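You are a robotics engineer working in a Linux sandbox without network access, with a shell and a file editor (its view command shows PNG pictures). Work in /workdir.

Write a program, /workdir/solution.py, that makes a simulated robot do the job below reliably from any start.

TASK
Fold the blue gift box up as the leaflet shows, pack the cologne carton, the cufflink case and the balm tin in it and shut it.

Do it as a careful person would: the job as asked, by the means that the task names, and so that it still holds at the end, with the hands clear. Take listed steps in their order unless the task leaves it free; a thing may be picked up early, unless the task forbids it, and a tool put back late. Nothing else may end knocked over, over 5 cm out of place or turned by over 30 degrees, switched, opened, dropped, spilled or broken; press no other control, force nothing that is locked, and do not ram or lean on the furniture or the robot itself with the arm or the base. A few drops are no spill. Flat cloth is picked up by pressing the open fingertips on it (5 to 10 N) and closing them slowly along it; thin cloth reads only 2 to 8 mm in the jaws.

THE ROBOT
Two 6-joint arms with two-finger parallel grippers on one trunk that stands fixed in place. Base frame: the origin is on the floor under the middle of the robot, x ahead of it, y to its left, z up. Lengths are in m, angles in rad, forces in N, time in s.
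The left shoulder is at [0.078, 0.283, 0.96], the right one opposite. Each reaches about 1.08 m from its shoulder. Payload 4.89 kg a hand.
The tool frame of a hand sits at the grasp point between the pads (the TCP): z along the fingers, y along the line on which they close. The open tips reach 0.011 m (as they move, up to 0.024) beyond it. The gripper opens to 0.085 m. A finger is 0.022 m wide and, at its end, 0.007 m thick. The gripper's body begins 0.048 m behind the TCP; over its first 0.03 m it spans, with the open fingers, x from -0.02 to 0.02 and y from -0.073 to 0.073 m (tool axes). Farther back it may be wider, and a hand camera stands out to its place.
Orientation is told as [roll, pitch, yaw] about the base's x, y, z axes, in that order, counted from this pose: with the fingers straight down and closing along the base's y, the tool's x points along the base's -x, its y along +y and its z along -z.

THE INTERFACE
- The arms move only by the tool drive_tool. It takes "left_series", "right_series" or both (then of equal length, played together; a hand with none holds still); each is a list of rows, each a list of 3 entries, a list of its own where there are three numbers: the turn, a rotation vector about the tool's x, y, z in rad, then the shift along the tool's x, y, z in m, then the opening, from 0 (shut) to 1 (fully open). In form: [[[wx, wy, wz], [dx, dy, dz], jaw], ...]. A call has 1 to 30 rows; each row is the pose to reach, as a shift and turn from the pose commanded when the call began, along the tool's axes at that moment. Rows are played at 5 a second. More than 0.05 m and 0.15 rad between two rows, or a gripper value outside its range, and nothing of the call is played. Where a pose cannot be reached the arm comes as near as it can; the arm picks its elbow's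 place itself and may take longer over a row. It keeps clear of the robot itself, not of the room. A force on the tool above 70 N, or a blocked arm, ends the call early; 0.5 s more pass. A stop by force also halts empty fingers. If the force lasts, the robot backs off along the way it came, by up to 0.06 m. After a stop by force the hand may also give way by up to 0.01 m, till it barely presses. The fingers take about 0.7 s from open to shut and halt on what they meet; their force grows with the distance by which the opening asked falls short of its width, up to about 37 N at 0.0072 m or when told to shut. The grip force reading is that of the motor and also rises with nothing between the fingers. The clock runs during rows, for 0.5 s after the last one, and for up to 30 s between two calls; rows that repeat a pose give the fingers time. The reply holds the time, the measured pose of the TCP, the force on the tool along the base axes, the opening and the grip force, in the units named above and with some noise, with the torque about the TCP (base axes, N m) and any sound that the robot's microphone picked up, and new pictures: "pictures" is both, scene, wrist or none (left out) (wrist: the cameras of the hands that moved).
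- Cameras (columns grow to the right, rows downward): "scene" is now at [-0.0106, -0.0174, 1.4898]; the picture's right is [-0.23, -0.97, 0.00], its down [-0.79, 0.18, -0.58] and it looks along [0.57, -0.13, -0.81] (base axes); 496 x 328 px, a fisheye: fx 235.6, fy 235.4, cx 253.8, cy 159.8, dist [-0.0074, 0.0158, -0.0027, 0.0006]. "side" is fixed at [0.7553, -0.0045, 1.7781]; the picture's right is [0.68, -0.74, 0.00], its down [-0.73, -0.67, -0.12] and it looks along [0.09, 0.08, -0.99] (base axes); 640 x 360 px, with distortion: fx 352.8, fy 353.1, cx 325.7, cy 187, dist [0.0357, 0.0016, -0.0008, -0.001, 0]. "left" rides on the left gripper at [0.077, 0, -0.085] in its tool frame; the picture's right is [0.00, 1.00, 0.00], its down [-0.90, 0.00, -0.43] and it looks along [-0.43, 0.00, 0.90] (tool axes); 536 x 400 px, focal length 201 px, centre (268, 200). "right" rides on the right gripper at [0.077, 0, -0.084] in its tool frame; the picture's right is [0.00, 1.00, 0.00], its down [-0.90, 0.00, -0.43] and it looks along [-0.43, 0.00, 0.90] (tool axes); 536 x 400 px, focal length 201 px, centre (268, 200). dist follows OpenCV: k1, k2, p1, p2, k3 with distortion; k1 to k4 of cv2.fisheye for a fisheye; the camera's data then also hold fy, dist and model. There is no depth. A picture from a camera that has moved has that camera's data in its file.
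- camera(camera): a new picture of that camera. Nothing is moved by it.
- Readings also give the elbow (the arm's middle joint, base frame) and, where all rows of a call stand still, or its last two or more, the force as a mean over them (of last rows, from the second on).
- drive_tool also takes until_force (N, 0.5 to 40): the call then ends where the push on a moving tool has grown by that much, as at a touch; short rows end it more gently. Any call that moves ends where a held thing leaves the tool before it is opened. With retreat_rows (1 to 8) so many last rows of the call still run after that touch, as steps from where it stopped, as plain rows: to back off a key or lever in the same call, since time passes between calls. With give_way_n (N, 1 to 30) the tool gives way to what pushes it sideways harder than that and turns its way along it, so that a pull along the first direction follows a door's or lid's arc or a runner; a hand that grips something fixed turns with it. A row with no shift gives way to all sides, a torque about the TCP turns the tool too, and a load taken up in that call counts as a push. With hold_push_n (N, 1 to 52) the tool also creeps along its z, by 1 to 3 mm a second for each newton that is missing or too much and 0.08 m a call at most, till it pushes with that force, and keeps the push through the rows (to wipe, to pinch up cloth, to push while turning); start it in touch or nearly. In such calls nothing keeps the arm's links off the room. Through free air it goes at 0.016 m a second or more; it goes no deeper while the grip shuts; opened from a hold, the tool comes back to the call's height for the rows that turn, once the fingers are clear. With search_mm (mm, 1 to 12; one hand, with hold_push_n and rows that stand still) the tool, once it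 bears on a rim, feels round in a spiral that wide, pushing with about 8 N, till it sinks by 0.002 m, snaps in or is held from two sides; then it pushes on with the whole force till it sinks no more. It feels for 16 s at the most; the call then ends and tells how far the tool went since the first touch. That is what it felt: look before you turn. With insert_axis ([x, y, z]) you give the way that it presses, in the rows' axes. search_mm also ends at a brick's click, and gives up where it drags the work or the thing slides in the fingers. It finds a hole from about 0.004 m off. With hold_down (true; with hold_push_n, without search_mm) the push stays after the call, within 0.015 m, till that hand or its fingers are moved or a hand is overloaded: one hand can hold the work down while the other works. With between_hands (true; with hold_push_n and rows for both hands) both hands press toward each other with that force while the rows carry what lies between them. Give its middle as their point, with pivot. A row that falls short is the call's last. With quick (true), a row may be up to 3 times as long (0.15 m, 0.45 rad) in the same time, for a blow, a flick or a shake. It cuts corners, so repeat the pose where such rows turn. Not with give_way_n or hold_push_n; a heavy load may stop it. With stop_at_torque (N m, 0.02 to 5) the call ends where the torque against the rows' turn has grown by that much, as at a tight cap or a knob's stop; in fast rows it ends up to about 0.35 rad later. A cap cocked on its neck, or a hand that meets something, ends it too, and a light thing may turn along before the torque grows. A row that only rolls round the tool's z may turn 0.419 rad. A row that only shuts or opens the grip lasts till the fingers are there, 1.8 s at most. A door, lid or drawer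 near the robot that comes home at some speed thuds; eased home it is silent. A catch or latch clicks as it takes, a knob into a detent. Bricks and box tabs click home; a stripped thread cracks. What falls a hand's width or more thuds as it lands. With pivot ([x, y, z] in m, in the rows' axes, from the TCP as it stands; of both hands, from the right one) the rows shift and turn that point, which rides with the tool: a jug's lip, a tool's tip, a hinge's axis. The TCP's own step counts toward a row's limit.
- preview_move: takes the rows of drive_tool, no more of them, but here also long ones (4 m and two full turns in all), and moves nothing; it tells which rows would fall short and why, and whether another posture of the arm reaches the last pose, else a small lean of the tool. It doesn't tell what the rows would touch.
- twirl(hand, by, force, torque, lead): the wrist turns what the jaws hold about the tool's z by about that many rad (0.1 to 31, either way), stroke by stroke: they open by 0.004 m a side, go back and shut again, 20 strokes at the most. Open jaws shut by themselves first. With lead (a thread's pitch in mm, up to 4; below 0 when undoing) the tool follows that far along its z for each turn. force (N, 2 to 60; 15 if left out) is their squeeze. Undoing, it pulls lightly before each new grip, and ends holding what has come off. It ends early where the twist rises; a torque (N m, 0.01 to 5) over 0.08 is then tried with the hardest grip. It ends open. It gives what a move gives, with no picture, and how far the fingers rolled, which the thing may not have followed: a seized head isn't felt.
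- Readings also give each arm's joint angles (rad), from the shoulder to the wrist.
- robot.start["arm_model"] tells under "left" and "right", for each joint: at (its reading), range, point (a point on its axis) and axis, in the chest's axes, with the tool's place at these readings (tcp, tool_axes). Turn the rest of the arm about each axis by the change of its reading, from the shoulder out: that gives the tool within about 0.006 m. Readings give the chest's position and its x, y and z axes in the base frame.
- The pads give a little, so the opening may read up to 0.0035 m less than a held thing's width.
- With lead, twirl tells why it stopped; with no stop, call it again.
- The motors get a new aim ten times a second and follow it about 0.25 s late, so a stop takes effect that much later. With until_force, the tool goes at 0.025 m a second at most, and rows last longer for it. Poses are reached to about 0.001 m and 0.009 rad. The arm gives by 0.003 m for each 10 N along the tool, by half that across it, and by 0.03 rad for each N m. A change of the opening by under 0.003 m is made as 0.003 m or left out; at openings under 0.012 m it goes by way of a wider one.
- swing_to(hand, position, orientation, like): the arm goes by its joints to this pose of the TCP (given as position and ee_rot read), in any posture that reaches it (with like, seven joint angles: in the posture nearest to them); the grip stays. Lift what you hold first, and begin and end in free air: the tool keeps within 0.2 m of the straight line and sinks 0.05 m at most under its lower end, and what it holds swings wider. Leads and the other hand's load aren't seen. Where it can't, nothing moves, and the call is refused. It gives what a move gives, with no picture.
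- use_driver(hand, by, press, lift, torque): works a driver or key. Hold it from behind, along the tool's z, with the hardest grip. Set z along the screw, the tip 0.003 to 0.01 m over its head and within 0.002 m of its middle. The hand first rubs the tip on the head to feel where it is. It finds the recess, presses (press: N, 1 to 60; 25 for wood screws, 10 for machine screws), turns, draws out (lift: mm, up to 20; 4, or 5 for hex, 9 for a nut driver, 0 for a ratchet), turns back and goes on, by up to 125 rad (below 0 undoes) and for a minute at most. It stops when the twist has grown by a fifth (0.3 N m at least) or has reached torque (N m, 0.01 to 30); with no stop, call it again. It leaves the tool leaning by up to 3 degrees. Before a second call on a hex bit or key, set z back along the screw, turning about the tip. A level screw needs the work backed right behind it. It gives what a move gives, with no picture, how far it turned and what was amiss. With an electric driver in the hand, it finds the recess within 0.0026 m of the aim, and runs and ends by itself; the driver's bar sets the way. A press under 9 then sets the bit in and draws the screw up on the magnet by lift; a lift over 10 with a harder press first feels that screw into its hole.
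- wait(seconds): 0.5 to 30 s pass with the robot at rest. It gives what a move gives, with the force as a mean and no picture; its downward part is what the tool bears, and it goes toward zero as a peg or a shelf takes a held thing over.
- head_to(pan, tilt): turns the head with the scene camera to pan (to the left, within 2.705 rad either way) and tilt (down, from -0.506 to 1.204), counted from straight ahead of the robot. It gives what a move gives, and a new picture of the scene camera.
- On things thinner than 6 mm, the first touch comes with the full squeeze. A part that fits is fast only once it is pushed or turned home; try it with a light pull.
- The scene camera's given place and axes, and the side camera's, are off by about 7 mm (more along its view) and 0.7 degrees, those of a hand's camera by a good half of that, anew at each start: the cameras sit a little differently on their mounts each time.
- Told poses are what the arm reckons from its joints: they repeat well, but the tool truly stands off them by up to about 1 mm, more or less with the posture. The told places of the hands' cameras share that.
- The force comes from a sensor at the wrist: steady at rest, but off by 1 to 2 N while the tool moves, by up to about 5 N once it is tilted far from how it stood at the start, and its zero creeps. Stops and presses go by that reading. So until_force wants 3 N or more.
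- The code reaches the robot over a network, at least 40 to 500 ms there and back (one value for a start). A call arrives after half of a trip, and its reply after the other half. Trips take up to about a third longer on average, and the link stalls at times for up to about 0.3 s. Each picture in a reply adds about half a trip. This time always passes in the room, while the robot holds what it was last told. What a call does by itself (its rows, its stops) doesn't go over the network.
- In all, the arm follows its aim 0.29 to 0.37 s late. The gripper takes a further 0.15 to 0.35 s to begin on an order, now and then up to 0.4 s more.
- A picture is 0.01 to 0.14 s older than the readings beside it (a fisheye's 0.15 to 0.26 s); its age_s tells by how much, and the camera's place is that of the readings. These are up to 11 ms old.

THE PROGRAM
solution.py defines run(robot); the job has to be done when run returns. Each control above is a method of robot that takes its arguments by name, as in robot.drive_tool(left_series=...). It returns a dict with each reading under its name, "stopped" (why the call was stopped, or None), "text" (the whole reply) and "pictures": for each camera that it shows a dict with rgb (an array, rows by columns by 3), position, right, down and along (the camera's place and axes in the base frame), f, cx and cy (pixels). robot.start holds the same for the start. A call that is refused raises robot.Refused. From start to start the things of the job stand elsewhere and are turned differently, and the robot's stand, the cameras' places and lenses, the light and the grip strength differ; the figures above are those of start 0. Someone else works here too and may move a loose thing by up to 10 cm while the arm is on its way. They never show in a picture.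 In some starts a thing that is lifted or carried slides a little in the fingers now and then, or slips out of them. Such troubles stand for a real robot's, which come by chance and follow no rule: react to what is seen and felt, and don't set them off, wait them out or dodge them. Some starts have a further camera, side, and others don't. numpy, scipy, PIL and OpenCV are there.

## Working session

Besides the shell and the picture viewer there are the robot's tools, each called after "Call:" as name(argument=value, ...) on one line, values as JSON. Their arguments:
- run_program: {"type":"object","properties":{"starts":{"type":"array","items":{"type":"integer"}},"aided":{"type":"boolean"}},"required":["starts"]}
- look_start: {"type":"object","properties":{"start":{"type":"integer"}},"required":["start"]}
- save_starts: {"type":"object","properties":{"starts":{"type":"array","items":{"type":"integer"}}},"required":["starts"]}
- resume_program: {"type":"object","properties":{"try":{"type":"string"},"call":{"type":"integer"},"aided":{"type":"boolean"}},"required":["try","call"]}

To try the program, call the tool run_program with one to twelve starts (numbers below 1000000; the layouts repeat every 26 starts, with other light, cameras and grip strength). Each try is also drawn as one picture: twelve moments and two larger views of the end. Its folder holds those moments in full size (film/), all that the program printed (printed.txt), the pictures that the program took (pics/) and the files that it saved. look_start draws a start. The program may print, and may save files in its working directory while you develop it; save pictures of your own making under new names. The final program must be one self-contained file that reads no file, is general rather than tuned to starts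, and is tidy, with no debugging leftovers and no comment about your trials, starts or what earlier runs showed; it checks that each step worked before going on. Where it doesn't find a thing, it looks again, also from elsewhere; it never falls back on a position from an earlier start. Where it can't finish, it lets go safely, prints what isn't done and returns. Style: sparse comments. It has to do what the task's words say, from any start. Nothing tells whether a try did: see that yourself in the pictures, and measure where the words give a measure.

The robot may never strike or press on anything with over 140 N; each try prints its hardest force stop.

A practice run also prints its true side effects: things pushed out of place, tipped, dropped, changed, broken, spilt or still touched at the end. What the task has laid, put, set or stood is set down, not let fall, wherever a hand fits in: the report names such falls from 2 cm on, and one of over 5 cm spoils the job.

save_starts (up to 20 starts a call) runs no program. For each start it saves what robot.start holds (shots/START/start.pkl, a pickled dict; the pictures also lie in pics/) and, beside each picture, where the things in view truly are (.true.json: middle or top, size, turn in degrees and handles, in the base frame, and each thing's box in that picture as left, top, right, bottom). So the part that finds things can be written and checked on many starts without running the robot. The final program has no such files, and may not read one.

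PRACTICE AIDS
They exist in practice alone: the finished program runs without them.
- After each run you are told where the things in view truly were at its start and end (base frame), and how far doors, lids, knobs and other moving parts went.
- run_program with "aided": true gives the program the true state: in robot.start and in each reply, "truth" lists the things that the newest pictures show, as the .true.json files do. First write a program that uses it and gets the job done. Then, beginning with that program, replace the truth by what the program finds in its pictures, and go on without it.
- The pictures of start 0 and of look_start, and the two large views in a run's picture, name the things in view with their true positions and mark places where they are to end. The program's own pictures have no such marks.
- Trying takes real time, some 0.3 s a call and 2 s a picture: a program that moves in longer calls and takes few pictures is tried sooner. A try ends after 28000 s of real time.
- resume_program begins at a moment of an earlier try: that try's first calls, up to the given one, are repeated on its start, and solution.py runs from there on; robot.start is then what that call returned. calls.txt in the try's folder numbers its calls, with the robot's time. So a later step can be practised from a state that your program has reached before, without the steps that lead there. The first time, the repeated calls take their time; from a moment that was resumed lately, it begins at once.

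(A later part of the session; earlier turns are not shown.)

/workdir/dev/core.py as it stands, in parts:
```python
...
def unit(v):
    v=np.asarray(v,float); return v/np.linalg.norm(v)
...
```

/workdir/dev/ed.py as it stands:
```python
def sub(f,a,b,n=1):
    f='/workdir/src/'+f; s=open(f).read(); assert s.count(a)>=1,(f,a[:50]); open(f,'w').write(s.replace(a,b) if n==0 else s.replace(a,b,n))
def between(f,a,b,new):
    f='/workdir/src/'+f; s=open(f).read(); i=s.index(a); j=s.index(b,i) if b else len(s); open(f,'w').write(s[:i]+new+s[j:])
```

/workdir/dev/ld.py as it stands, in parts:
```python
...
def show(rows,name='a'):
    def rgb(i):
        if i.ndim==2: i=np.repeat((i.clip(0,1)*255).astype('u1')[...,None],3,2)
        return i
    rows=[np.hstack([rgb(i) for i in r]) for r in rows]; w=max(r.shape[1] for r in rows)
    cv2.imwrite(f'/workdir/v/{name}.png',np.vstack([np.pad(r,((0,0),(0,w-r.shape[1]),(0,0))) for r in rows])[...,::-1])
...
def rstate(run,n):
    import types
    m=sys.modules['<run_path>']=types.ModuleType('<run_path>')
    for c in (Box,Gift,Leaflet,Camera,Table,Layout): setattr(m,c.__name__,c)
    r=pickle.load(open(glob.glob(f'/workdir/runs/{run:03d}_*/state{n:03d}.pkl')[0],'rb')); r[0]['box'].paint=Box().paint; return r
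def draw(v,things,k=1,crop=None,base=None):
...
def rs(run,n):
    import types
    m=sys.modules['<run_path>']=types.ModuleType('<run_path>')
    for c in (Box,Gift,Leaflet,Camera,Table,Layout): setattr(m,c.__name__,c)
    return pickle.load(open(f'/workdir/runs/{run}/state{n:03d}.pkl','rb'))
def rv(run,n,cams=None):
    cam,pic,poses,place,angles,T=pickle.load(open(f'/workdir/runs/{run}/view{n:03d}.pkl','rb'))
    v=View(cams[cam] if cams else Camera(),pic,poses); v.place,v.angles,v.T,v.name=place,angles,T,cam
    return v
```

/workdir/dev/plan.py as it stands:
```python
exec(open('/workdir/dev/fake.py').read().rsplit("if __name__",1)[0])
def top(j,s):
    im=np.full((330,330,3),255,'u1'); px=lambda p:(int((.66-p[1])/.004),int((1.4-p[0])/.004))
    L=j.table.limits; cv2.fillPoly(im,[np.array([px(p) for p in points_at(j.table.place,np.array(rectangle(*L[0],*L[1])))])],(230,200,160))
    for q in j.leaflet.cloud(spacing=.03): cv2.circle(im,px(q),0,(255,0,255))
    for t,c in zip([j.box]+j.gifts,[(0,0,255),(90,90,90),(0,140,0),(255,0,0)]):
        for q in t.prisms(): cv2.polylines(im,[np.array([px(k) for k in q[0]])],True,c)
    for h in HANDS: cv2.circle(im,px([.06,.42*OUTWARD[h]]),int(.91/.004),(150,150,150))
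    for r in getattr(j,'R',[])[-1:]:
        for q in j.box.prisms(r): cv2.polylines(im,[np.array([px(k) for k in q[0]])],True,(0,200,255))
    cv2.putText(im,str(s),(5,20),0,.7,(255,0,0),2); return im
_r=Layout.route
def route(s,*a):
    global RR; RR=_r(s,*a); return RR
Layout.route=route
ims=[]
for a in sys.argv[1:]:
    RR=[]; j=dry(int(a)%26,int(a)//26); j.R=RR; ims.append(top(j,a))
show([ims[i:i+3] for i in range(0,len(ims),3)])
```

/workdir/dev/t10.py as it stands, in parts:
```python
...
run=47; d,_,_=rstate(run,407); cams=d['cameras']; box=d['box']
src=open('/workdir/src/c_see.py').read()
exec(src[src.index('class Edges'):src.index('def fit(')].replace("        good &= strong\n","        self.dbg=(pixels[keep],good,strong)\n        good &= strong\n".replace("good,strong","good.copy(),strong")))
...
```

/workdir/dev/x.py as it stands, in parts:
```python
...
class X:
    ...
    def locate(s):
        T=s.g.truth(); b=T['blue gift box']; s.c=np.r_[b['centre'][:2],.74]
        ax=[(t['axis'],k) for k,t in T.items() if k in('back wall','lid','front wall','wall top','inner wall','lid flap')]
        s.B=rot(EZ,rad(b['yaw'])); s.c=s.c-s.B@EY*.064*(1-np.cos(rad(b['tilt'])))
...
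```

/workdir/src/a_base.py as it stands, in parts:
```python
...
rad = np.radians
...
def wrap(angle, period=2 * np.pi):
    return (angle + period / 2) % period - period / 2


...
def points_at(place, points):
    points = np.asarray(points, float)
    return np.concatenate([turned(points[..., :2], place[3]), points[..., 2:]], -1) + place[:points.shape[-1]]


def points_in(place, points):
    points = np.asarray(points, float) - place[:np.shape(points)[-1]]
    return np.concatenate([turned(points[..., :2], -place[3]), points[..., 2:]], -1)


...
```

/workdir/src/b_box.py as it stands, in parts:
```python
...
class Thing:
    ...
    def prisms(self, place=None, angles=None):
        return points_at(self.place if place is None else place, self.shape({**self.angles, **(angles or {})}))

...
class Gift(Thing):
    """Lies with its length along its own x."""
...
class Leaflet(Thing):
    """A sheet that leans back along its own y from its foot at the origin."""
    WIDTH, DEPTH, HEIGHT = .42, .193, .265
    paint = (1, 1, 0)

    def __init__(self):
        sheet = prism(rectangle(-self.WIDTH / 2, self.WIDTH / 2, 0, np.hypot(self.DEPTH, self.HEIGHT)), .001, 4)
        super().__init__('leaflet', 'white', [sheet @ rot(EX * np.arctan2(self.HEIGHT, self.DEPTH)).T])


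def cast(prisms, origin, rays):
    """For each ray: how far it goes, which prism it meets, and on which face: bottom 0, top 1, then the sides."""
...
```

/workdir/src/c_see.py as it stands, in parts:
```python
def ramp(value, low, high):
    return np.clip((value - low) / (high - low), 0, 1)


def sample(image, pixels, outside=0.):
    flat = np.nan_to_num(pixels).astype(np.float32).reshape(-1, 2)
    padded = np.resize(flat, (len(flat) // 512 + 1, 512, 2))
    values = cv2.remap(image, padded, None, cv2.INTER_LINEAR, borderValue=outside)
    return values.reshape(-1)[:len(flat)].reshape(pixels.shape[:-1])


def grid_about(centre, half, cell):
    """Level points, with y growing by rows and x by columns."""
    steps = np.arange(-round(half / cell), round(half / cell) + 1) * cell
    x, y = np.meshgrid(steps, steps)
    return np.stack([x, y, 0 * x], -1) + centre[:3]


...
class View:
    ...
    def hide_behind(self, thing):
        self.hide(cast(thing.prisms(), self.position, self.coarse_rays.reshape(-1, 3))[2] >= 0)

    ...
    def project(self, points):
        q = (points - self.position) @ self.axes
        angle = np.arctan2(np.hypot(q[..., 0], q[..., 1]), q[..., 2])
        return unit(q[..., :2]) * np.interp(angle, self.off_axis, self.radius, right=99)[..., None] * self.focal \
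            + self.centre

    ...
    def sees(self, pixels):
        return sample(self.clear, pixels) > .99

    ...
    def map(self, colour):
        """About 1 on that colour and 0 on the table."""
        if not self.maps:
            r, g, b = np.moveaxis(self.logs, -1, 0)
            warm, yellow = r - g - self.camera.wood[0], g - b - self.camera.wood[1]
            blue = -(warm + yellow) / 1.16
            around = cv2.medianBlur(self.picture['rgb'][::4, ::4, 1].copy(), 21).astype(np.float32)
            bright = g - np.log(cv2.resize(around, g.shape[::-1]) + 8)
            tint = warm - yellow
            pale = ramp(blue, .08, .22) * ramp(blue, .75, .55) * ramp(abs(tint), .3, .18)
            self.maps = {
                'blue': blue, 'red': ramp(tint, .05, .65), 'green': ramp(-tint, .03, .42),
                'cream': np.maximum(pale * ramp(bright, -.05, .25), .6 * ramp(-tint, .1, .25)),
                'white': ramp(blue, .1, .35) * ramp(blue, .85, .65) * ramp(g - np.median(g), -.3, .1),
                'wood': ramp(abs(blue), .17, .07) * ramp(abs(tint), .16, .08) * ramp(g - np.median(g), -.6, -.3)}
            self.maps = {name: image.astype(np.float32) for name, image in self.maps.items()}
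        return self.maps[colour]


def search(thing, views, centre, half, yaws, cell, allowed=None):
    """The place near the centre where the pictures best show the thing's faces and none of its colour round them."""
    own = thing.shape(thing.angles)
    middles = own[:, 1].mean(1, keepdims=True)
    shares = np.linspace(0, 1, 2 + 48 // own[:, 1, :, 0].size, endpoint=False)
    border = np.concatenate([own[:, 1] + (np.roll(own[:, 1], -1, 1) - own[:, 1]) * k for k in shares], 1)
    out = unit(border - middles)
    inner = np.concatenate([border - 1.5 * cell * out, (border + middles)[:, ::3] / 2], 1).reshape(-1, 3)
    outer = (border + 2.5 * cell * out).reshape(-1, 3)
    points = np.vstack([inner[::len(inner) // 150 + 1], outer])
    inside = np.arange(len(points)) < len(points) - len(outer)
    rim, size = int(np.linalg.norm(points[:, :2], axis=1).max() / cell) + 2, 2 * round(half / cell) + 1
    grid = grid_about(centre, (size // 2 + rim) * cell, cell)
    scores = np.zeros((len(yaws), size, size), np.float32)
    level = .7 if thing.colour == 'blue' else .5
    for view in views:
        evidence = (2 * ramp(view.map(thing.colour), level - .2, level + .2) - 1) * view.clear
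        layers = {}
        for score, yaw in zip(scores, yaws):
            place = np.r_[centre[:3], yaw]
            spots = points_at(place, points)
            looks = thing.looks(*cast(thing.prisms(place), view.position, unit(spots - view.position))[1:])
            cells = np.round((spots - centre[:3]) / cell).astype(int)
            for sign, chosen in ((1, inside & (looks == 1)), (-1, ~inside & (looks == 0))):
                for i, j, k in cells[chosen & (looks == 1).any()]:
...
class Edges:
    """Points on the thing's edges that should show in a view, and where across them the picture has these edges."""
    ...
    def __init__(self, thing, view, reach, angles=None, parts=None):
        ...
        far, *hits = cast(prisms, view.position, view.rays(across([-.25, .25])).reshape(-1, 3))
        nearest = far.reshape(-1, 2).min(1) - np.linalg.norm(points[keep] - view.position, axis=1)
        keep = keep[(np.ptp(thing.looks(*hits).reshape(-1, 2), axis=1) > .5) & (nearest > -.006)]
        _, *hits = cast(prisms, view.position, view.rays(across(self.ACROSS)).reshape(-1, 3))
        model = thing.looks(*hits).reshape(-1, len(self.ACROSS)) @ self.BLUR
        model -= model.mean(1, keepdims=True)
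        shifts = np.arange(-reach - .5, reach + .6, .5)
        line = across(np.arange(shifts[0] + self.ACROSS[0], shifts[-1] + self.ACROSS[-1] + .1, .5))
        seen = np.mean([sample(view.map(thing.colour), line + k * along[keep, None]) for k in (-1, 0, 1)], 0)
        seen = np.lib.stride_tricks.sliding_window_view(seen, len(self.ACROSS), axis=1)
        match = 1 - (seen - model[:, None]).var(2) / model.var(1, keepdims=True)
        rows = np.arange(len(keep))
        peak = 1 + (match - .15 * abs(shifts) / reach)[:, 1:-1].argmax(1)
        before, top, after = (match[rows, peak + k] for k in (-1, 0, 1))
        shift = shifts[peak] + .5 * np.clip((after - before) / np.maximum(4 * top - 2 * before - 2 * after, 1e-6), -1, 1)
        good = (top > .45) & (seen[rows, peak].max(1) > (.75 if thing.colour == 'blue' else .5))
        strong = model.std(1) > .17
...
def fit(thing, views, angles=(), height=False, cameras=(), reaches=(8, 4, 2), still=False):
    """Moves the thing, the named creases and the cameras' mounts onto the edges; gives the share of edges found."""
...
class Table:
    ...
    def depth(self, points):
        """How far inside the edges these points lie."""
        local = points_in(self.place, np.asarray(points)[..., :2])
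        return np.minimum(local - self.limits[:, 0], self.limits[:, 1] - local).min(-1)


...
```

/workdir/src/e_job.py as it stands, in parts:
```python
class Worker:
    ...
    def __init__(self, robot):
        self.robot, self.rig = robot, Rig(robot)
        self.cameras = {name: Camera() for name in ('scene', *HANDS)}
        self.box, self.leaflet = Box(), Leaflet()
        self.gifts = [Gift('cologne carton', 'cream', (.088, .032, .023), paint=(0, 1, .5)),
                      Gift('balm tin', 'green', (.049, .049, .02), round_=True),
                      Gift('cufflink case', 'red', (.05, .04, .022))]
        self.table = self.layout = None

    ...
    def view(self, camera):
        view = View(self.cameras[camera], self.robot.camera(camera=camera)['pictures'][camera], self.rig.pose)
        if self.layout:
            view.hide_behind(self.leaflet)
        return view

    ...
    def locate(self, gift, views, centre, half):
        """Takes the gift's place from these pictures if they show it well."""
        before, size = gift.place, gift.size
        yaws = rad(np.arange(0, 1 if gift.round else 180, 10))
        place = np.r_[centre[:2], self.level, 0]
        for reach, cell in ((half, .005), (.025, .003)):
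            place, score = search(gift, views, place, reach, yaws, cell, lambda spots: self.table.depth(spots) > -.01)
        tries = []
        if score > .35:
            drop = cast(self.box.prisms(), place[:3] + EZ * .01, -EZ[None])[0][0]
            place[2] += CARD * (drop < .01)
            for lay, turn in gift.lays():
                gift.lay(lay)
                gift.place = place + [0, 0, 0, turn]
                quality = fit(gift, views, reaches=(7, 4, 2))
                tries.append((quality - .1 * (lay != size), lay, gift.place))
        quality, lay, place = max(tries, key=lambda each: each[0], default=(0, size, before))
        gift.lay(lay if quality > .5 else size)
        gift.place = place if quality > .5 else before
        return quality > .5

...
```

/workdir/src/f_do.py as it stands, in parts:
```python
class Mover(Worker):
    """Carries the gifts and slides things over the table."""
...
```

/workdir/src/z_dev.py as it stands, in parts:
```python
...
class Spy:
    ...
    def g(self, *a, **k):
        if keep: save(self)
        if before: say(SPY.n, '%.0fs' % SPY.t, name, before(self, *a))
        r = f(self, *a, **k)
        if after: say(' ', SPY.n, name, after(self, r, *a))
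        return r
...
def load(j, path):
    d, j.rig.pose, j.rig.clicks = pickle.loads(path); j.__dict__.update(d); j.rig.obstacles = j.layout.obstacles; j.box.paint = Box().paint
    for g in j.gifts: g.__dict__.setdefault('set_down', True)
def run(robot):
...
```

View /workdir/v/a.png

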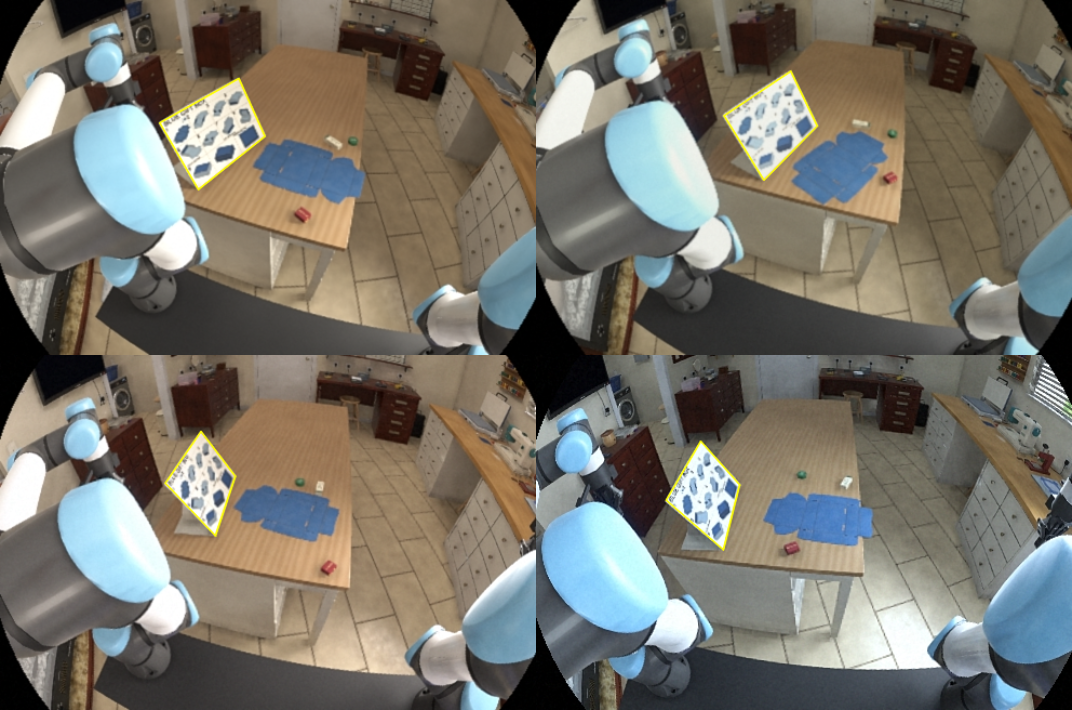

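```bash
cd /workdir && python3 - <<'E'
exec(open('dev/ed.py').read())
sub('b_box.py','WIDTH, DEPTH, HEIGHT = .42, .193, .265','WIDTH, DEPTH, HEIGHT = .42, .144, .269')
E
grep -n "Leaflet\|DEPTH" dev/t5.py dev/plan.py dev/data.py | cut -c1-220
cat > /tmp/t.py <<'E'
exec(open('/workdir/dev/ld.py').read())
R='051_start16'; d,_,_=rs(R,234); g=d['gifts'][0]; rows=[[],[],[]]
for n in (74,76,79,81,166,178):
    v=rv(R,n,d['cameras']); t=v.T['cologne carton']; o=[]
    for lay in ((.088,.032,.023),(.088,.023,.032)):
        g.lay(lay); g.place=np.r_[t['centre'][:2],.74,rad(t['yaw'])]; q=fit(g,[v],reaches=(7,4,2)); e=Edges(g,v,1.5)
        o.append('q%.2f %d/%d %s'%(q,e.found,e.expected,((g.place[:2]-t['centre'][:2])*1e3).round(1)))
        if lay[1]>.03: im=draw(v,[g],3,(g.place[:3],40),base=v.map('cream')); im0=draw(v,[],3,(g.place[:3],40))
    print(n,v.name,(v.position-g.place[:3])*1e3,o); rows[0].append(im0); rows[1].append(im)
R='051_start7'; d,_,_=rs(R,28); g=d['gifts'][0]; g.lay((.088,.032,.023)); r2=[]
for n in (6,8,10,13,15,28):
    v=rv(R,n,d['cameras']); v.hide_behind(d['leaflet']); g.place=np.r_[.806,-.108,.74,rad(142)]
    rows[2].append(draw(v,[],3,(g.place[:3],40))); r2.append(draw(v,[g],3,(g.place[:3],40),base=v.map('cream')*.8*v.clear+.2*v.clear))
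show(rows+[r2])
E
python3 /tmp/t.py
```

```text
dev/t5.py:4:    P,L,tb=rooms[s]; T=truth(s); b=Box(); b.place=P.copy(); l=Leaflet(); l.place=L; tab=Table.__new__(Table); tab.__dict__.update(tb)
74 right [-144.6  -92.6  198. ] ['q0.93 28/30 [-5.7 -7.3]', 'q0.79 22/28 [-6.2 -7.4]']
76 left [-94.8  16.7 210.6] ['q0.73 32/44 [-0.2 -1.2]', 'q0.72 29/40 [-0.5 -0.5]']
79 right [ -8.1 -19.  195.4] ['q0.66 41/62 [ 0.8 -0.6]', 'q0.35 23/66 [-2.5  1.5]']
81 right [-108.6  -49.3  171. ] ['q0.92 36/39 [-5.1 -8.1]', 'q0.66 23/35 [-0.9  0.4]']
166 right [ -66.6 -108.4  107. ] ['q1.00 88/88 [-5.6 -6.6]', 'q0.31 25/81 [ 1.4 -0.9]']
178 right [-108.   -43.5  170.5] ['q0.93 37/40 [-5.  -7.9]', 'q0.67 24/36 [-0.9  0.6]']
```

View /workdir/v/a.png

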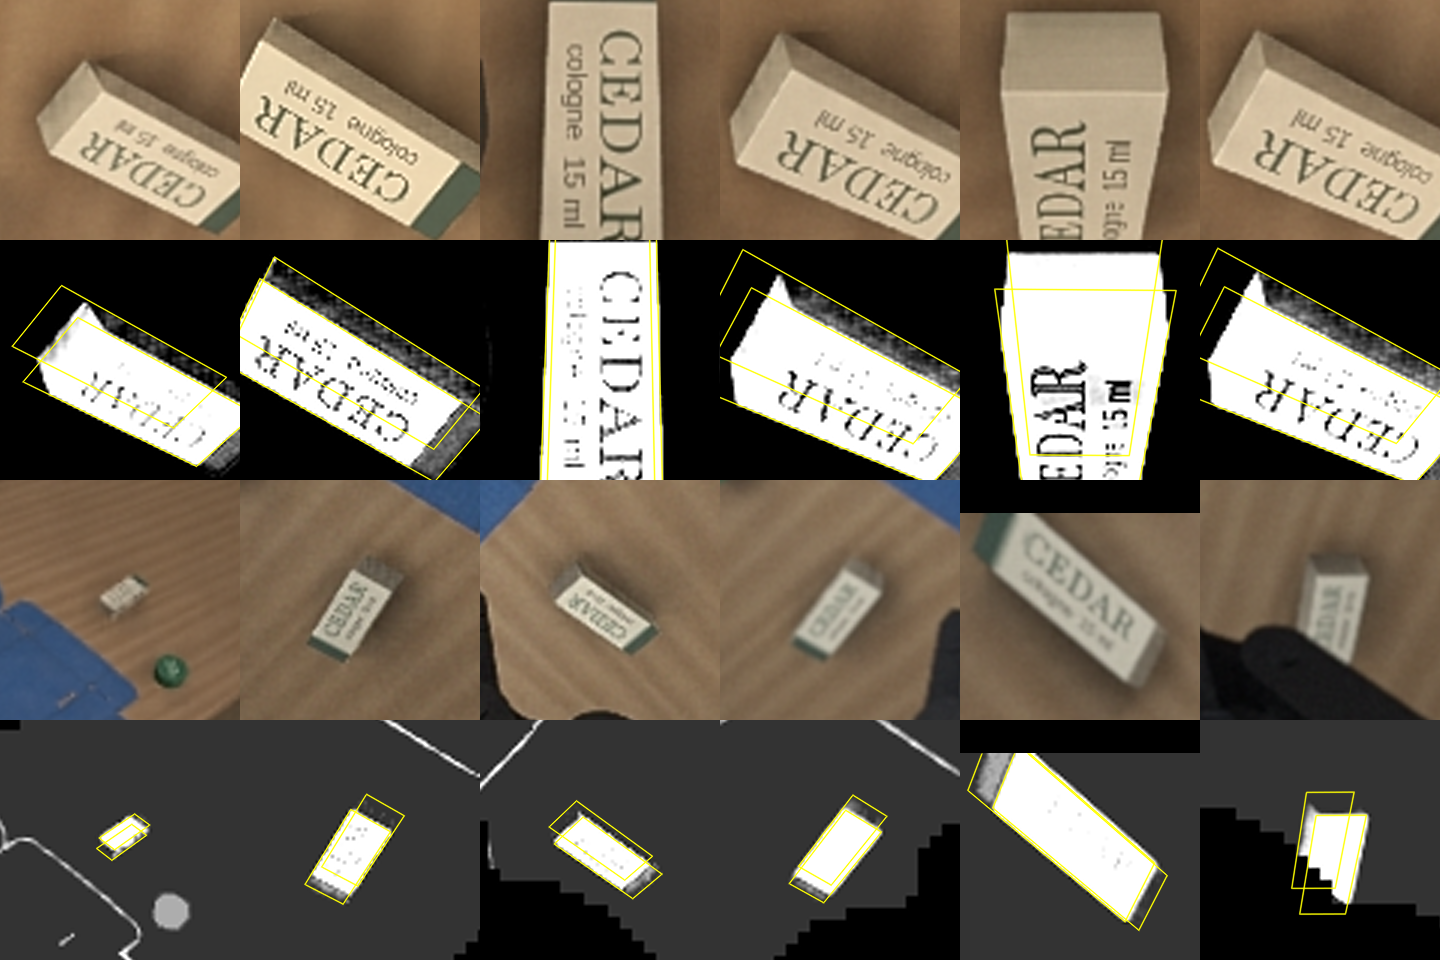

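```bash
cd /workdir && cat > /tmp/t.py <<'E'
exec(open('/workdir/dev/ld.py').read())
np.set_printoptions(precision=2)
for R in sorted(os.path.basename(p) for p in glob.glob('/workdir/runs/051_*'))+['047_start1']:
    st=sorted(glob.glob(f'/workdir/runs/{R}/state*.pkl'))
    if not st: continue
    d,_,_=rs(R,int(st[0][-7:-4])); out={}
    for f in sorted(glob.glob(f'/workdir/runs/{R}/view*.pkl'))[:40]:
        n=int(f[-7:-4]); v=rv(R,n,d['cameras']); t=v.T.get('cologne carton')
        if not t or t['n']!=n and t['n']<n or v.name=='scene' or t['tilt']>5: continue
        P=np.r_[t['centre'][:2],.74,rad(t['yaw'])]
        if np.linalg.norm(v.position-P[:3])>.3: continue
        r,g,b=np.moveaxis(v.logs,-1,0); warm,yellow=r-g-v.camera.wood[0],g-b-v.camera.wood[1]; blue=-(warm+yellow)/1.16; tint=warm-yellow
        for k,pts in dict(bandA=[(.0395,y,.023) for y in (-.008,0,.008)],bandB=[(-.0395,y,.023) for y in (-.008,0,.008)],shadow=[(x,y,0) for x,y in ((0,.022),(0,-.022),(.05,0),(-.05,0))],wood=[(x,y,0) for x,y in ((0,.07),(0,-.07))]).items():
            w=points_at(P,pts); px=v.project(w); gg=Gift('','',(.088,.032,.023)); gg.place=P
            ok=v.sees(px)&((cast(gg.prisms(),v.position,unit(w-v.position))[1]<0)|(k[0]=='b'))
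            for p in px[ok]: out.setdefault(k,[]).append([sample(m,p[None])[0] for m in (blue,tint,g)])
    print(R,*[k+str(np.percentile(o,[20,80],axis=0).T.ravel()) for k,o in out.items()],sep='\n   ')
E
python3 /tmp/t.py
```

```text
051_start0
   bandA[ 0.28  0.4  -0.09 -0.01  5.36  5.5 ]
   bandB[ 0.42  0.56 -0.55 -0.15  4.41  4.63]
   shadow[ 0.02  0.25 -0.02  0.03  4.3   4.68]
   wood[ 0.01  0.05 -0.03 -0.01  4.79  4.92]
051_start12
   bandA[ 0.27  0.3  -0.02 -0.    5.26  5.42]
   bandB[ 0.38  0.42 -0.19 -0.15  4.5   4.68]
   shadow[ 0.02  0.07 -0.01  0.01  4.44  4.63]
   wood[ 0.    0.03 -0.02 -0.01  4.76  4.91]
051_start16
   bandA[ 0.29  0.3  -0.01 -0.    5.3   5.38]
   bandB[ 0.42  0.44 -0.21 -0.19  4.54  4.61]
   shadow[ 0.01  0.07 -0.03  0.    4.33  4.63]
   wood[-0.01  0.02 -0.02  0.    4.69  4.81]
051_start19
   bandA[ 0.28  0.28 -0.02 -0.01  5.38  5.39]
   bandB[ 0.49  0.49 -0.39 -0.35  4.45  4.48]
   shadow[0.05 0.1  0.01 0.03 4.43 4.57]
   wood[0.21 0.78 0.   0.05 4.72 4.81]
051_start2
   bandA[0.28 0.3  0.   0.02 5.26 5.44]
   bandB[ 0.4   0.48 -0.33 -0.27  4.49  4.56]
   shadow[ 0.01  0.05 -0.    0.03  4.33  4.68]
   wood[ 0.02  0.06 -0.01  0.01  4.76  4.89]
051_start22
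051_start4
   bandA[ 0.28  0.28 -0.02 -0.01  5.19  5.25]
   bandB[ 0.41  0.56 -0.61 -0.15  4.17  4.48]
   shadow[ 0.04  0.12 -0.02  0.01  4.22  4.61]
   wood[ 0.02  0.06 -0.01  0.01  4.64  4.79]
051_start7
047_start1
   bandA[ 0.29  0.34 -0.03 -0.01  5.32  5.46]
   bandB[ 0.43  0.5  -0.42 -0.12  4.26  4.53]
   shadow[ 0.06  0.58 -0.02  0.03  3.82  4.67]
   wood[ 0.03  0.72 -0.03  0.04  4.34  4.84]
```

```bash
cd /workdir && cat > /tmp/t.py <<'E'
exec(open('/workdir/dev/ld.py').read())
R='051_start7'; d,_,_=rs(R,28); g=d['gifts'][0]; tb=d['table']
print(g.size, tb.place*1e3, tb.limits*1e3, tb.depth([[.806,-.108],[.669,-.184],[.373,.124]])*1e3)
vs=[rv(R,n,d['cameras']) for n in (6,8,10,13,15)]
for v in vs: v.hide_behind(d['leaflet'])
g.lay((.088,.032,.023))
for al in (None,lambda s: tb.depth(s)>-.01): print(search(g,vs,d['box'].place,.6,rad(np.arange(0,180,10)),.005,al))
grid=grid_about(d['box'].place,.72,.004)
ims=[]
for v in vs[:4]:
    px=v.project(grid); im=np.dstack([sample(v.picture['rgb'][...,k].astype('f4'),px) for k in range(3)]).astype('u1'); 
    e=abs(tb.depth(grid))<.003; im[e]=(255,0,0); ims.append([im,sample(v.map('wood')*v.clear,px)])
show(list(zip(*ims)))
E
python3 /tmp/t.py
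```

```text
(0.088, 0.032, 0.023) [589.7  36.9 737.5 785.4] [[-188.  676.]
 [-724.  324.]] [238.5  87.9  96.4]
(array([ 0.8, -0.1,  0.7,  2.4]), np.float32(4.507358))
(array([ 0.8, -0.1,  0.7,  2.4]), np.float32(4.507358))
```

View /workdir/v/a.png

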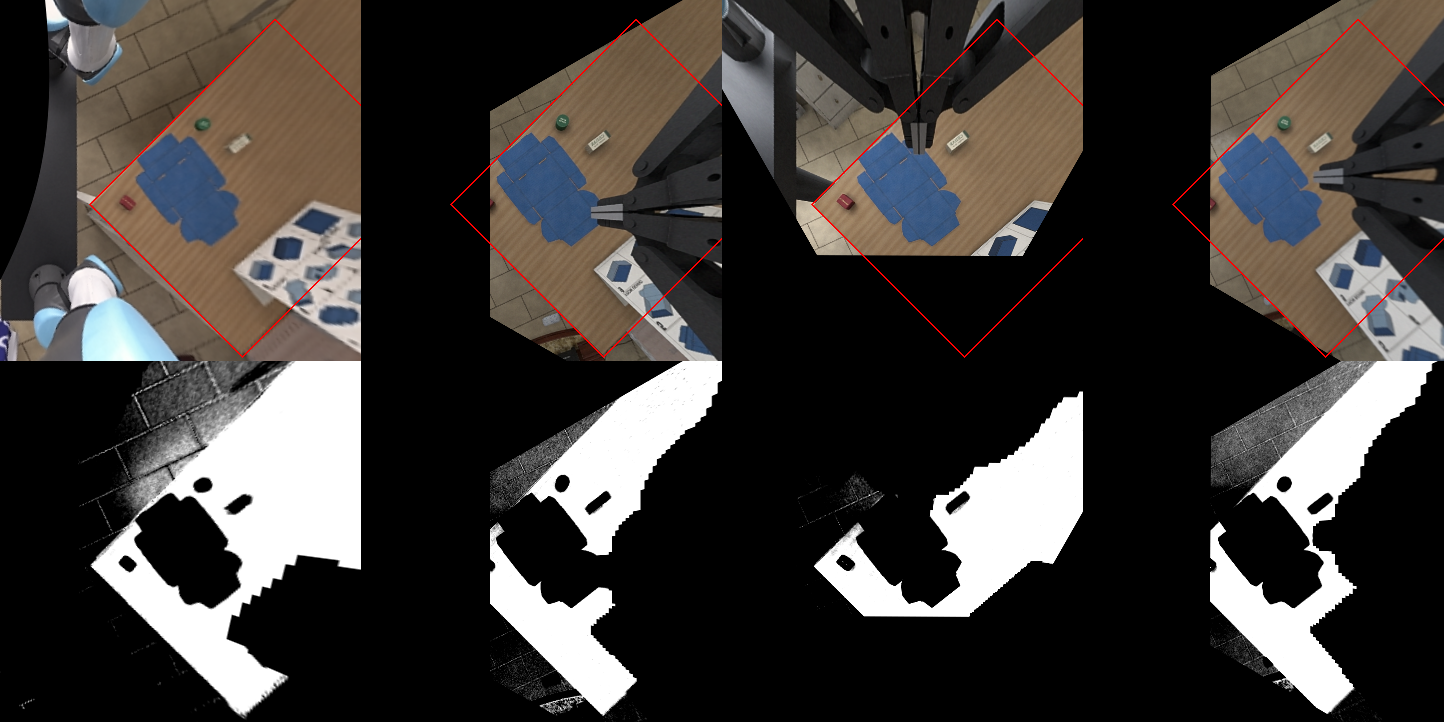

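```bash
cd /workdir && python3 - <<'E'
exec(open('dev/ed.py').read())
sub('c_see.py',"""            pale = ramp(blue, .08, .22) * ramp(blue, .75, .55) * ramp(abs(tint), .3, .18)
""","""            greyish = ramp(blue, .1, .22) * ramp(blue, .8, .6)
            cream = greyish * ramp(abs(tint), .3, .18) * ramp(bright, -.05, .25)
""")
sub('c_see.py',"""                'cream': np.maximum(pale * ramp(bright, -.05, .25), .6 * ramp(-tint, .1, .25)),
""","""                'cream': cream, 'cream and green': np.maximum(cream, greyish * ramp(-tint, .04, .12)),
""")
sub('c_see.py',"seen = np.mean([sample(view.map(thing.colour), line + k * along[keep, None]) for k in (-1, 0, 1)], 0)",
"""image = view.map('cream and green' if thing.colour == 'cream' else thing.colour)
        seen = np.mean([sample(image, line + k * along[keep, None]) for k in (-1, 0, 1)], 0)""")
E
cat > dev/gt.py <<'E'
"""gift locate statistics on saved close views"""
exec(open('/workdir/dev/ld.py').read())
import copy
rng=np.random.default_rng(0); res={}
for R in sys.argv[1:]:
  for R in sorted(os.path.basename(p) for p in glob.glob(f'/workdir/runs/{R}*')):
    st=sorted(glob.glob(f'/workdir/runs/{R}/state*.pkl'))
    if not st: continue
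    d,_,_=rs(R,int(st[0][-7:-4])); j=Mover.__new__(Mover); j.__dict__.update(d); cnt={}
    for f in sorted(glob.glob(f'/workdir/runs/{R}/view*.pkl')):
        n=int(f[-7:-4]); v=rv(R,n,d['cameras'])
        if v.name=='scene' or v.place is None: continue
        j.box.place,j.box.angles=v.place,v.angles
        for g,size in zip(j.gifts,((.088,.032,.023),(.049,.049,.02),(.05,.04,.022))):
            t=v.T.get(g.name)
            if not t or t['n']<n: continue
            P=np.r_[t['centre'][:2],.74,rad(t['yaw'])]; dist=np.linalg.norm(v.position-P[:3])
            if dist>.27 or cnt.get(g.name,0)>=10 or not v.sees(v.project(P[None,:3])).all(): continue
            cnt[g.name]=cnt.get(g.name,0)+1
            g.lay(size); g.place=P+np.r_[rng.normal(0,.01,2),0,0]
            ok=j.locate(g,[v],g.place,.12); e=points_in(P,g.place[:3])[:2]*1e3; a=0 if g.round else np.degrees(wrap(g.place[3]-P[3],np.pi))
            res.setdefault(g.name,[]).append((ok,*e,a))
            if not ok or abs(e).max()>3.5 or abs(a)>4 or (g.size!=size)!=(t['tilt']>45): print(R,n,g.name[:3],ok,e,'%.0f'%a,g.size,t['tilt'],'%.2f'%dist)
for k,r in res.items():
    r=np.array(r); o=r[r[:,0]>0,1:]; print(k,len(r),len(o),np.percentile(abs(o),[50,90,100],axis=0).T.ravel())
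E
timeout 550 python3 dev/gt.py 051 049 048 047
```

```text
051_start0 44 col True [14.7 -0.7] -0 (0.088, 0.032, 0.023) 0 0.21
051_start12 32 col True [ 4.2 -0.5] -0 (0.088, 0.032, 0.023) 0 0.22
051_start12 49 col True [ 3.6 -0.2] -0 (0.088, 0.032, 0.023) 0 0.27
051_start12 51 col True [14.6  0.6] 0 (0.088, 0.032, 0.023) 0 0.21
051_start16 152 col True [10.3  1. ] 0 (0.088, 0.032, 0.023) 0 0.20
051_start19 49 cuf True [0.5 1. ] 5 (0.05, 0.04, 0.022) 0 0.20
051_start19 219 cuf True [-0.5  1.1] 5 (0.05, 0.04, 0.022) 0 0.20
051_start19 247 col True [3.6 0.6] 0 (0.088, 0.023, 0.032) 0 0.21
051_start4 69 col True [14.7 -0.2] -0 (0.088, 0.032, 0.023) 0 0.20
049_start2 416 col True [19.2  2.9] 1 (0.088, 0.032, 0.023) 0 0.21
049_start4 77 cuf True [-0.2  1.8] -4 (0.05, 0.04, 0.022) 0 0.17
cologne carton 67 67 [ 1.   3.6 19.2  0.6  1.6  2.9  0.4  0.8  1.2]
balm tin 65 65 [1.2 2.2 3.1 1.2 2.6 3.3 0.  0.  0. ]
cufflink case 47 47 [0.7 1.3 2.3 1.2 2.2 2.8 0.7 1.9 4.7]
```

```bash
cd /workdir && cat > /tmp/t.py <<'E'
exec(open('/workdir/dev/ld.py').read())
rows=[[],[]]
for R,n in (('051_start0',44),('051_start12',51),('051_start16',152),('051_start4',69),('049_start2',416),('051_start19',247)):
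    st=sorted(glob.glob(f'/workdir/runs/{R}/state*.pkl')); d,_,_=rs(R,int(st[0][-7:-4])); j=Mover.__new__(Mover); j.__dict__.update(d); g=j.gifts[0]
    v=rv(R,n,d['cameras']); t=v.T['cologne carton']; P=np.r_[t['centre'][:2],.74,rad(t['yaw'])]; g.lay((.088,.032,.023)); g.place=P.copy()
    s=search(g,[v],P,.03,P[3]+rad([-10,0,10]),.003); j.locate(g,[v],P,.12); print(points_in(P,s[0][:3])*1e3,s[1],points_in(P,g.place[:3])*1e3)
    rows[0].append(draw(v,[],2,(P[:3],60))); rows[1].append(draw(v,[g],2,(P[:3],60),base=v.map('cream and green')*.8*v.clear+.2*v.clear))
show(rows)
E
python3 /tmp/t.py
```

```text
[-3.  -0.2  0. ] 0.7312111 [-1.1 -0.6 -0.4]
[12.9  3.6  0. ] 0.7576693 [14.6  0.6 -0.2]
[9.3 2.1 0. ] 0.590432 [13.4  1.  -0.2]
[10.7 -1.4  0. ] 0.7895728 [-1.  -0.9  3.1]
[15.1  2.6  0. ] 0.753332 [12.8  2.9  2.1]
[9. 3. 0.] 0.6902371 [-0.   2.2  2.5]
```

View /workdir/v/a.png

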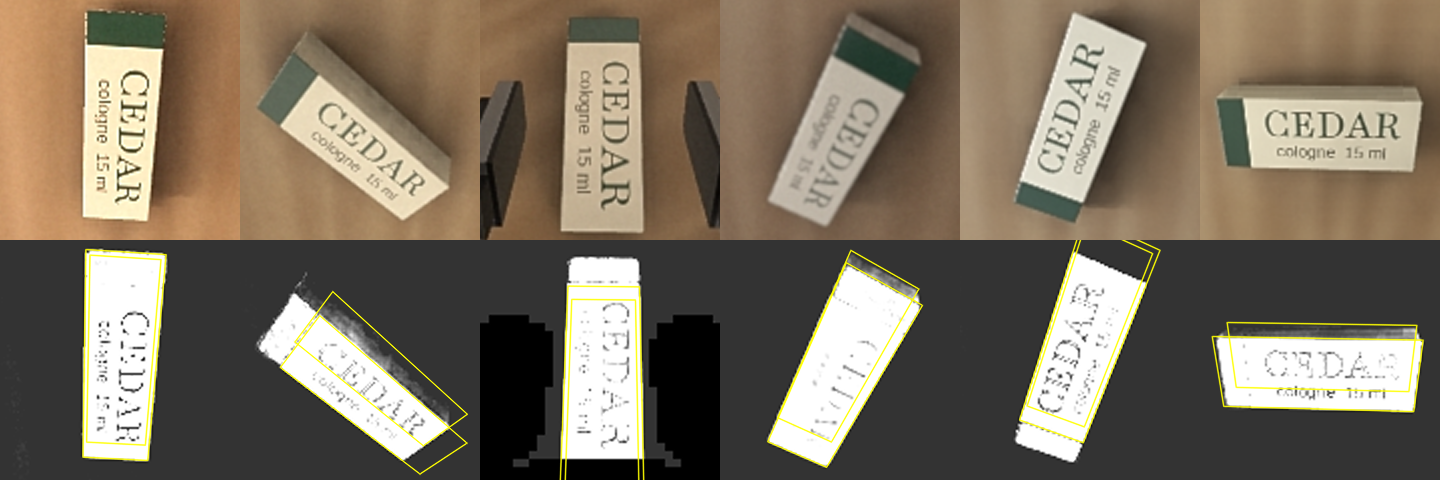

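```bash
cd /workdir && python3 - <<'E'
exec(open('dev/ed.py').read())
sub('c_see.py',"""image = view.map('cream and green' if thing.colour == 'cream' else thing.colour)
        seen = np.mean([sample(image, line + k * along[keep, None]) for k in (-1, 0, 1)], 0)""",
"seen = np.mean([sample(view.map(thing.colour), line + k * along[keep, None]) for k in (-1, 0, 1)], 0)")
sub('c_see.py',"def search(thing, views, centre, half, yaws, cell, allowed=None):","def search(thing, views, centre, half, yaws, cell, allowed=None, colour=None):")
sub('c_see.py',"evidence = (2 * ramp(view.map(thing.colour), level","evidence = (2 * ramp(view.map(colour or thing.colour), level")
sub('e_job.py',"Gift('cologne carton', 'cream', (.088","Gift('cologne carton', 'cream and green', (.088")
sub('e_job.py',"""        for reach, cell in ((half, .005), (.025, .003)):
            place, score = search(gift, views, place, reach, yaws, cell, lambda spots: self.table.depth(spots) > -.01)
        tries = []
""","""        place, score = search(gift, views, place, half, yaws, .005, lambda spots: self.table.depth(spots) > -.01,
                              gift.colour.split()[0])
        place = search(gift, views, place, .025, yaws, .003)[0]
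        tries = []
""")
sub('e_job.py',"tries.append((quality - .1 * (lay != size), lay, gift.place))","tries.append((quality - .15 * (lay != size), lay, gift.place))")
E
sed -i "s/^    r=pickle.load(open(glob/    r=pickle.load(open(glob/; s/^    return pickle.load(open(f'\/workdir\/runs\/{run}\/state{n:03d}.pkl','rb'))/    r=pickle.load(open(f'\/workdir\/runs\/{run}\/state{n:03d}.pkl','rb')); r[0]['gifts'][0].colour='cream and green'; return r/" dev/ld.py
sed -i "s/    for g in j.gifts: g.__dict__.setdefault('set_down', True)/    j.gifts[0].colour = 'cream and green'/" src/z_dev.py
timeout 550 python3 dev/gt.py 051 049 048 047
```

```text
051_start12 32 col True [ 4.2 -0.5] -0 (0.088, 0.032, 0.023) 0 0.22
051_start12 49 col True [ 3.6 -0.2] -0 (0.088, 0.032, 0.023) 0 0.27
051_start19 49 cuf True [0.5 1. ] 5 (0.05, 0.04, 0.022) 0 0.20
051_start19 219 cuf True [-0.5  1.1] 5 (0.05, 0.04, 0.022) 0 0.20
049_start4 77 cuf True [-0.2  1.8] -4 (0.05, 0.04, 0.022) 0 0.17
cologne carton 67 67 [0.9 2.4 4.2 0.6 1.6 2.8 0.3 0.8 1.2]
balm tin 65 65 [1.2 2.2 3.1 1.2 2.6 3.3 0.  0.  0. ]
cufflink case 47 47 [0.7 1.3 2.3 1.2 2.2 2.8 0.7 1.9 4.7]
```

```bash
cd /workdir && for r in runs/03[5-9]_* runs/04[0-6]_* runs/050*; do echo "== $r"; grep -h "peek\|look_at_box" $r/log.txt | tail -7 | cut -c1-170; done 2>/dev/null | tail -75
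```

```text
   peek 172 d40 iw=24 wt=80 fw=91 rs=91 ls=92 rbe=-8 lbe=-7 rfe=107 lfe=108
   peek 174 d16 iw=56 wt=86 fw=88 rs=89 ls=89 rbe=-8 lbe=-7 rfe=90 lfe=90
   peek 176 s2 iw=80 wt=85 fw=89 rs=89 ls=89 rbe=-8 lbe=-7 rfe=90 lfe=90
   peek 179 shut iw=108 wt=72 fw=90 rs=88 ls=88 rbe=-8 lbe=-7 rfe=90 lfe=90
== runs/037_start1
   peek 242 o70 iw=9 wt=47 fw=92 rs=80 rfe=100 ls=81 lfe=100 lbe=-7 rbe=-8
   peek 244 o90 iw=8 wt=55 fw=87 rs=82 rfe=96 ls=82 lfe=98 lbe=-7 rbe=-8
   peek 246 d46 iw=8 wt=57 fw=88 rs=82 rfe=96 ls=82 lfe=98 lbe=-7 rbe=-8
   peek 248 d34 iw=11 wt=68 fw=89 rs=84 rfe=100 ls=84 lfe=101 lbe=-7 rbe=-8
   peek 250 d16 iw=12 wt=84 fw=91 rs=90 rfe=103 ls=90 lfe=105 lbe=-7 rbe=-8
   peek 252 s2 iw=17 wt=92 fw=88 rs=91 rfe=95 ls=92 lfe=97 lbe=-7 rbe=-8
   peek 254 shut iw=17 wt=93 fw=88 rs=91 rfe=95 ls=92 lfe=96 lbe=-7 rbe=-8
== runs/038_start1
   peek 242 o70 iw=12 wt=62 fw=91 rs=83 ls=83 lbe=-7 rbe=-8 rfe=103 lfe=103
   peek 244 o90 iw=12 wt=86 fw=88 rs=90 ls=90 lbe=-7 rbe=-8 rfe=103 lfe=104
   peek 246 d46 iw=12 wt=90 fw=90 rs=92 ls=92 lbe=-7 rbe=-8 rfe=104 lfe=104
   peek 248 d34 iw=35 wt=84 fw=84 rs=92 ls=92 lbe=-7 rbe=-8 rfe=92 lfe=94
   peek 250 d16 iw=65 wt=88 fw=88 rs=91 ls=91 lbe=-7 rbe=-8 rfe=90 lfe=90
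   peek 252 s2 iw=68 wt=93 fw=89 rs=91 ls=91 lbe=-7 rbe=-8 rfe=90 lfe=90
   peek 254 shut iw=73 wt=90 fw=89 rs=91 ls=91 lbe=-7 rbe=-8 rfe=90 lfe=90
== runs/039_start1
== runs/040_start1
   peek 234 rise iw=5 wt=39 fw=70 rs=79 ls=81 lbe=-7 rbe=-8 rfe=96 lfe=98
   peek 236 o90 iw=12 wt=93 fw=79 rs=91 ls=91 lbe=-7 rbe=-8 rfe=99 lfe=99
   peek 238 d46 iw=14 wt=92 fw=79 rs=91 ls=91 lbe=-7 rbe=-8 rfe=99 lfe=99
   peek 240 d34 iw=40 wt=76 fw=80 rs=92 ls=92 lbe=-7 rbe=-8 rfe=98 lfe=98
== runs/041_start1
   peek 248 shut iw=21 wt=92 fw=86 rs=91 ls=91 lbe=-7 rbe=-8 rfe=89 lfe=90
   peek 250 lift iw=20 wt=92 fw=86 rs=91 ls=91 lbe=-7 rbe=-8 rfe=89 lfe=90
   peek 252 lift iw=16 wt=92 fw=86 rs=90 ls=90 lbe=-7 rbe=-8 rfe=89 lfe=90
   peek 254 lift iw=16 wt=91 fw=86 rs=90 ls=90 lbe=-7 rbe=-8 rfe=89 lfe=90
   peek 256 lift iw=15 wt=87 fw=88 rs=89 ls=89 lbe=-7 rbe=-8 rfe=90 lfe=90
   peek 258 down iw=18 wt=93 fw=91 rs=90 ls=90 lbe=-7 rbe=-8 rfe=93 lfe=93
   peek 262 open iw=14 wt=97 fw=90 rs=90 ls=90 lbe=-7 rbe=-8 rfe=90 lfe=90
== runs/042_start1
   peek 242 d20 iw=20 wt=86 fw=83 rs=92 ls=92 rfe=107 lfe=107 lbe=-7 rbe=-8
   peek 244 d0 iw=98 wt=23 fw=91 rs=92 ls=92 rfe=107 lfe=107 lbe=-7 rbe=-8
   peek 246 s iw=119 wt=10 fw=91 rs=92 ls=92 rfe=101 lfe=101 lbe=-7 rbe=-8
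   peek 248 shut iw=120 wt=12 fw=91 rs=92 ls=92 rfe=99 lfe=99 lbe=-7 rbe=-8
   peek 250 lift iw=123 wt=55 fw=91 rs=88 ls=88 rfe=90 lfe=90 lbe=-7 rbe=-8
   peek 252 down iw=121 wt=58 fw=90 rs=88 ls=88 rfe=90 lfe=90 lbe=-7 rbe=-8
   peek 254 open iw=95 wt=56 fw=88 rs=88 ls=88 rfe=89 lfe=89 lbe=-7 rbe=-8
== runs/043_start1
== runs/044_start1
   peek 234 rise iw=5 wt=38 rs=79 rbe=-8 rfe=96 fw=69 lfe=98 ls=81 lbe=-7
   peek 236 o50 iw=10 wt=54 rs=79 rbe=-8 rfe=96 fw=85 lfe=98 ls=81 lbe=-7
   peek 238 o90 iw=13 wt=84 rs=89 rbe=-8 rfe=104 fw=88 lfe=104 ls=89 lbe=-7
   peek 240 d30 iw=16 wt=89 rs=92 rbe=-8 rfe=104 fw=88 lfe=103 ls=92 lbe=-7
   peek 242 d20 iw=45 wt=88 rs=90 rbe=-8 rfe=92 fw=89 lfe=92 ls=90 lbe=-7
   peek 244 d0 iw=46 wt=95 rs=90 rbe=-8 rfe=90 fw=88 lfe=90 ls=90 lbe=-7
   peek 246 s iw=82 wt=84 rs=90 rbe=-8 rfe=90 fw=89 lfe=90 ls=90 lbe=-7
== runs/045_start1
   peek 238 o90 iw=13 wt=86 rs=89 rbe=-8 rfe=104 fw=86 lfe=103 ls=89 lbe=-7
   peek 240 d30 iw=15 wt=89 rs=92 rbe=-8 rfe=104 fw=87 lfe=103 ls=92 lbe=-7
   peek 242 d20 iw=48 wt=85 rs=89 rbe=-8 rfe=89 fw=87 lfe=90 ls=89 lbe=-7
   peek 244 d0 iw=52 wt=90 rs=89 rbe=-8 rfe=90 fw=88 lfe=90 ls=89 lbe=-7
   peek 246 s iw=84 wt=82 rs=89 rbe=-8 rfe=90 fw=89 lfe=90 ls=89 lbe=-7
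   peek 248 shut iw=108 wt=72 rs=88 rbe=-8 rfe=90 fw=90 lfe=90 ls=88 lbe=-7
   peek 256 press iw=107 wt=73 rs=88 bw=-16 rbe=-8 rfe=90 fw=90 lfe=90 ls=88 lbe=-7
== runs/046_start1
   peek 254 press rfe=90 iw=93 fw=90 wt=88 rs=89 rbe=-8 lfe=90 ls=89 lbe=-7
   peek 256 o12 rfe=90 iw=92 fw=90 wt=88 rs=89 rbe=-8 lfe=90 ls=89 lbe=-7
   peek 257 press rfe=90 iw=92 fw=90 wt=88 rs=89 rbe=-8 lfe=90 ls=89 lbe=-7
   peek 259 o0 rfe=90 iw=91 fw=90 wt=89 rs=89 rbe=-8 lfe=90 ls=89 lbe=-7
   peek 261 press rfe=90 iw=91 fw=90 wt=89 rs=89 rbe=-8 lfe=90 ls=89 lbe=-7
   peek 263 o30 rfe=90 iw=89 fw=90 wt=90 rs=89 rbe=-8 lfe=90 ls=89 lbe=-7
   peek 264 press rfe=90 iw=89 fw=90 wt=90 rs=89 rbe=-8 lfe=90 ls=89 lbe=-7
== runs/050_start0
   peek 267 over0 iw=11 rs=81 wt=15 rbe=-7 rfe=114 fw=93 lfe=111 ls=80
   peek 270 over3 iw=13 rs=81 wt=33 rbe=-7 rfe=119 fw=94 lfe=114 ls=80
   peek 273 over5 iw=13 rs=81 wt=56 rbe=-7 rfe=111 fw=93 lfe=109 ls=80
   peek 276 over7 iw=30 rs=82 wt=54 rbe=-7 rfe=112 fw=93 lfe=111 ls=82
   peek 279 down iw=45 rs=84 wt=49 rbe=-7 rfe=111 fw=92 lfe=110 ls=84
   peek 282 down iw=84 rs=89 wt=61 rbe=-7 rfe=89 fw=87 lfe=89 ls=89
   peek 285 down iw=83 rs=87 wt=60 rbe=-7 rfe=91 fw=90 lfe=92 ls=87
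```

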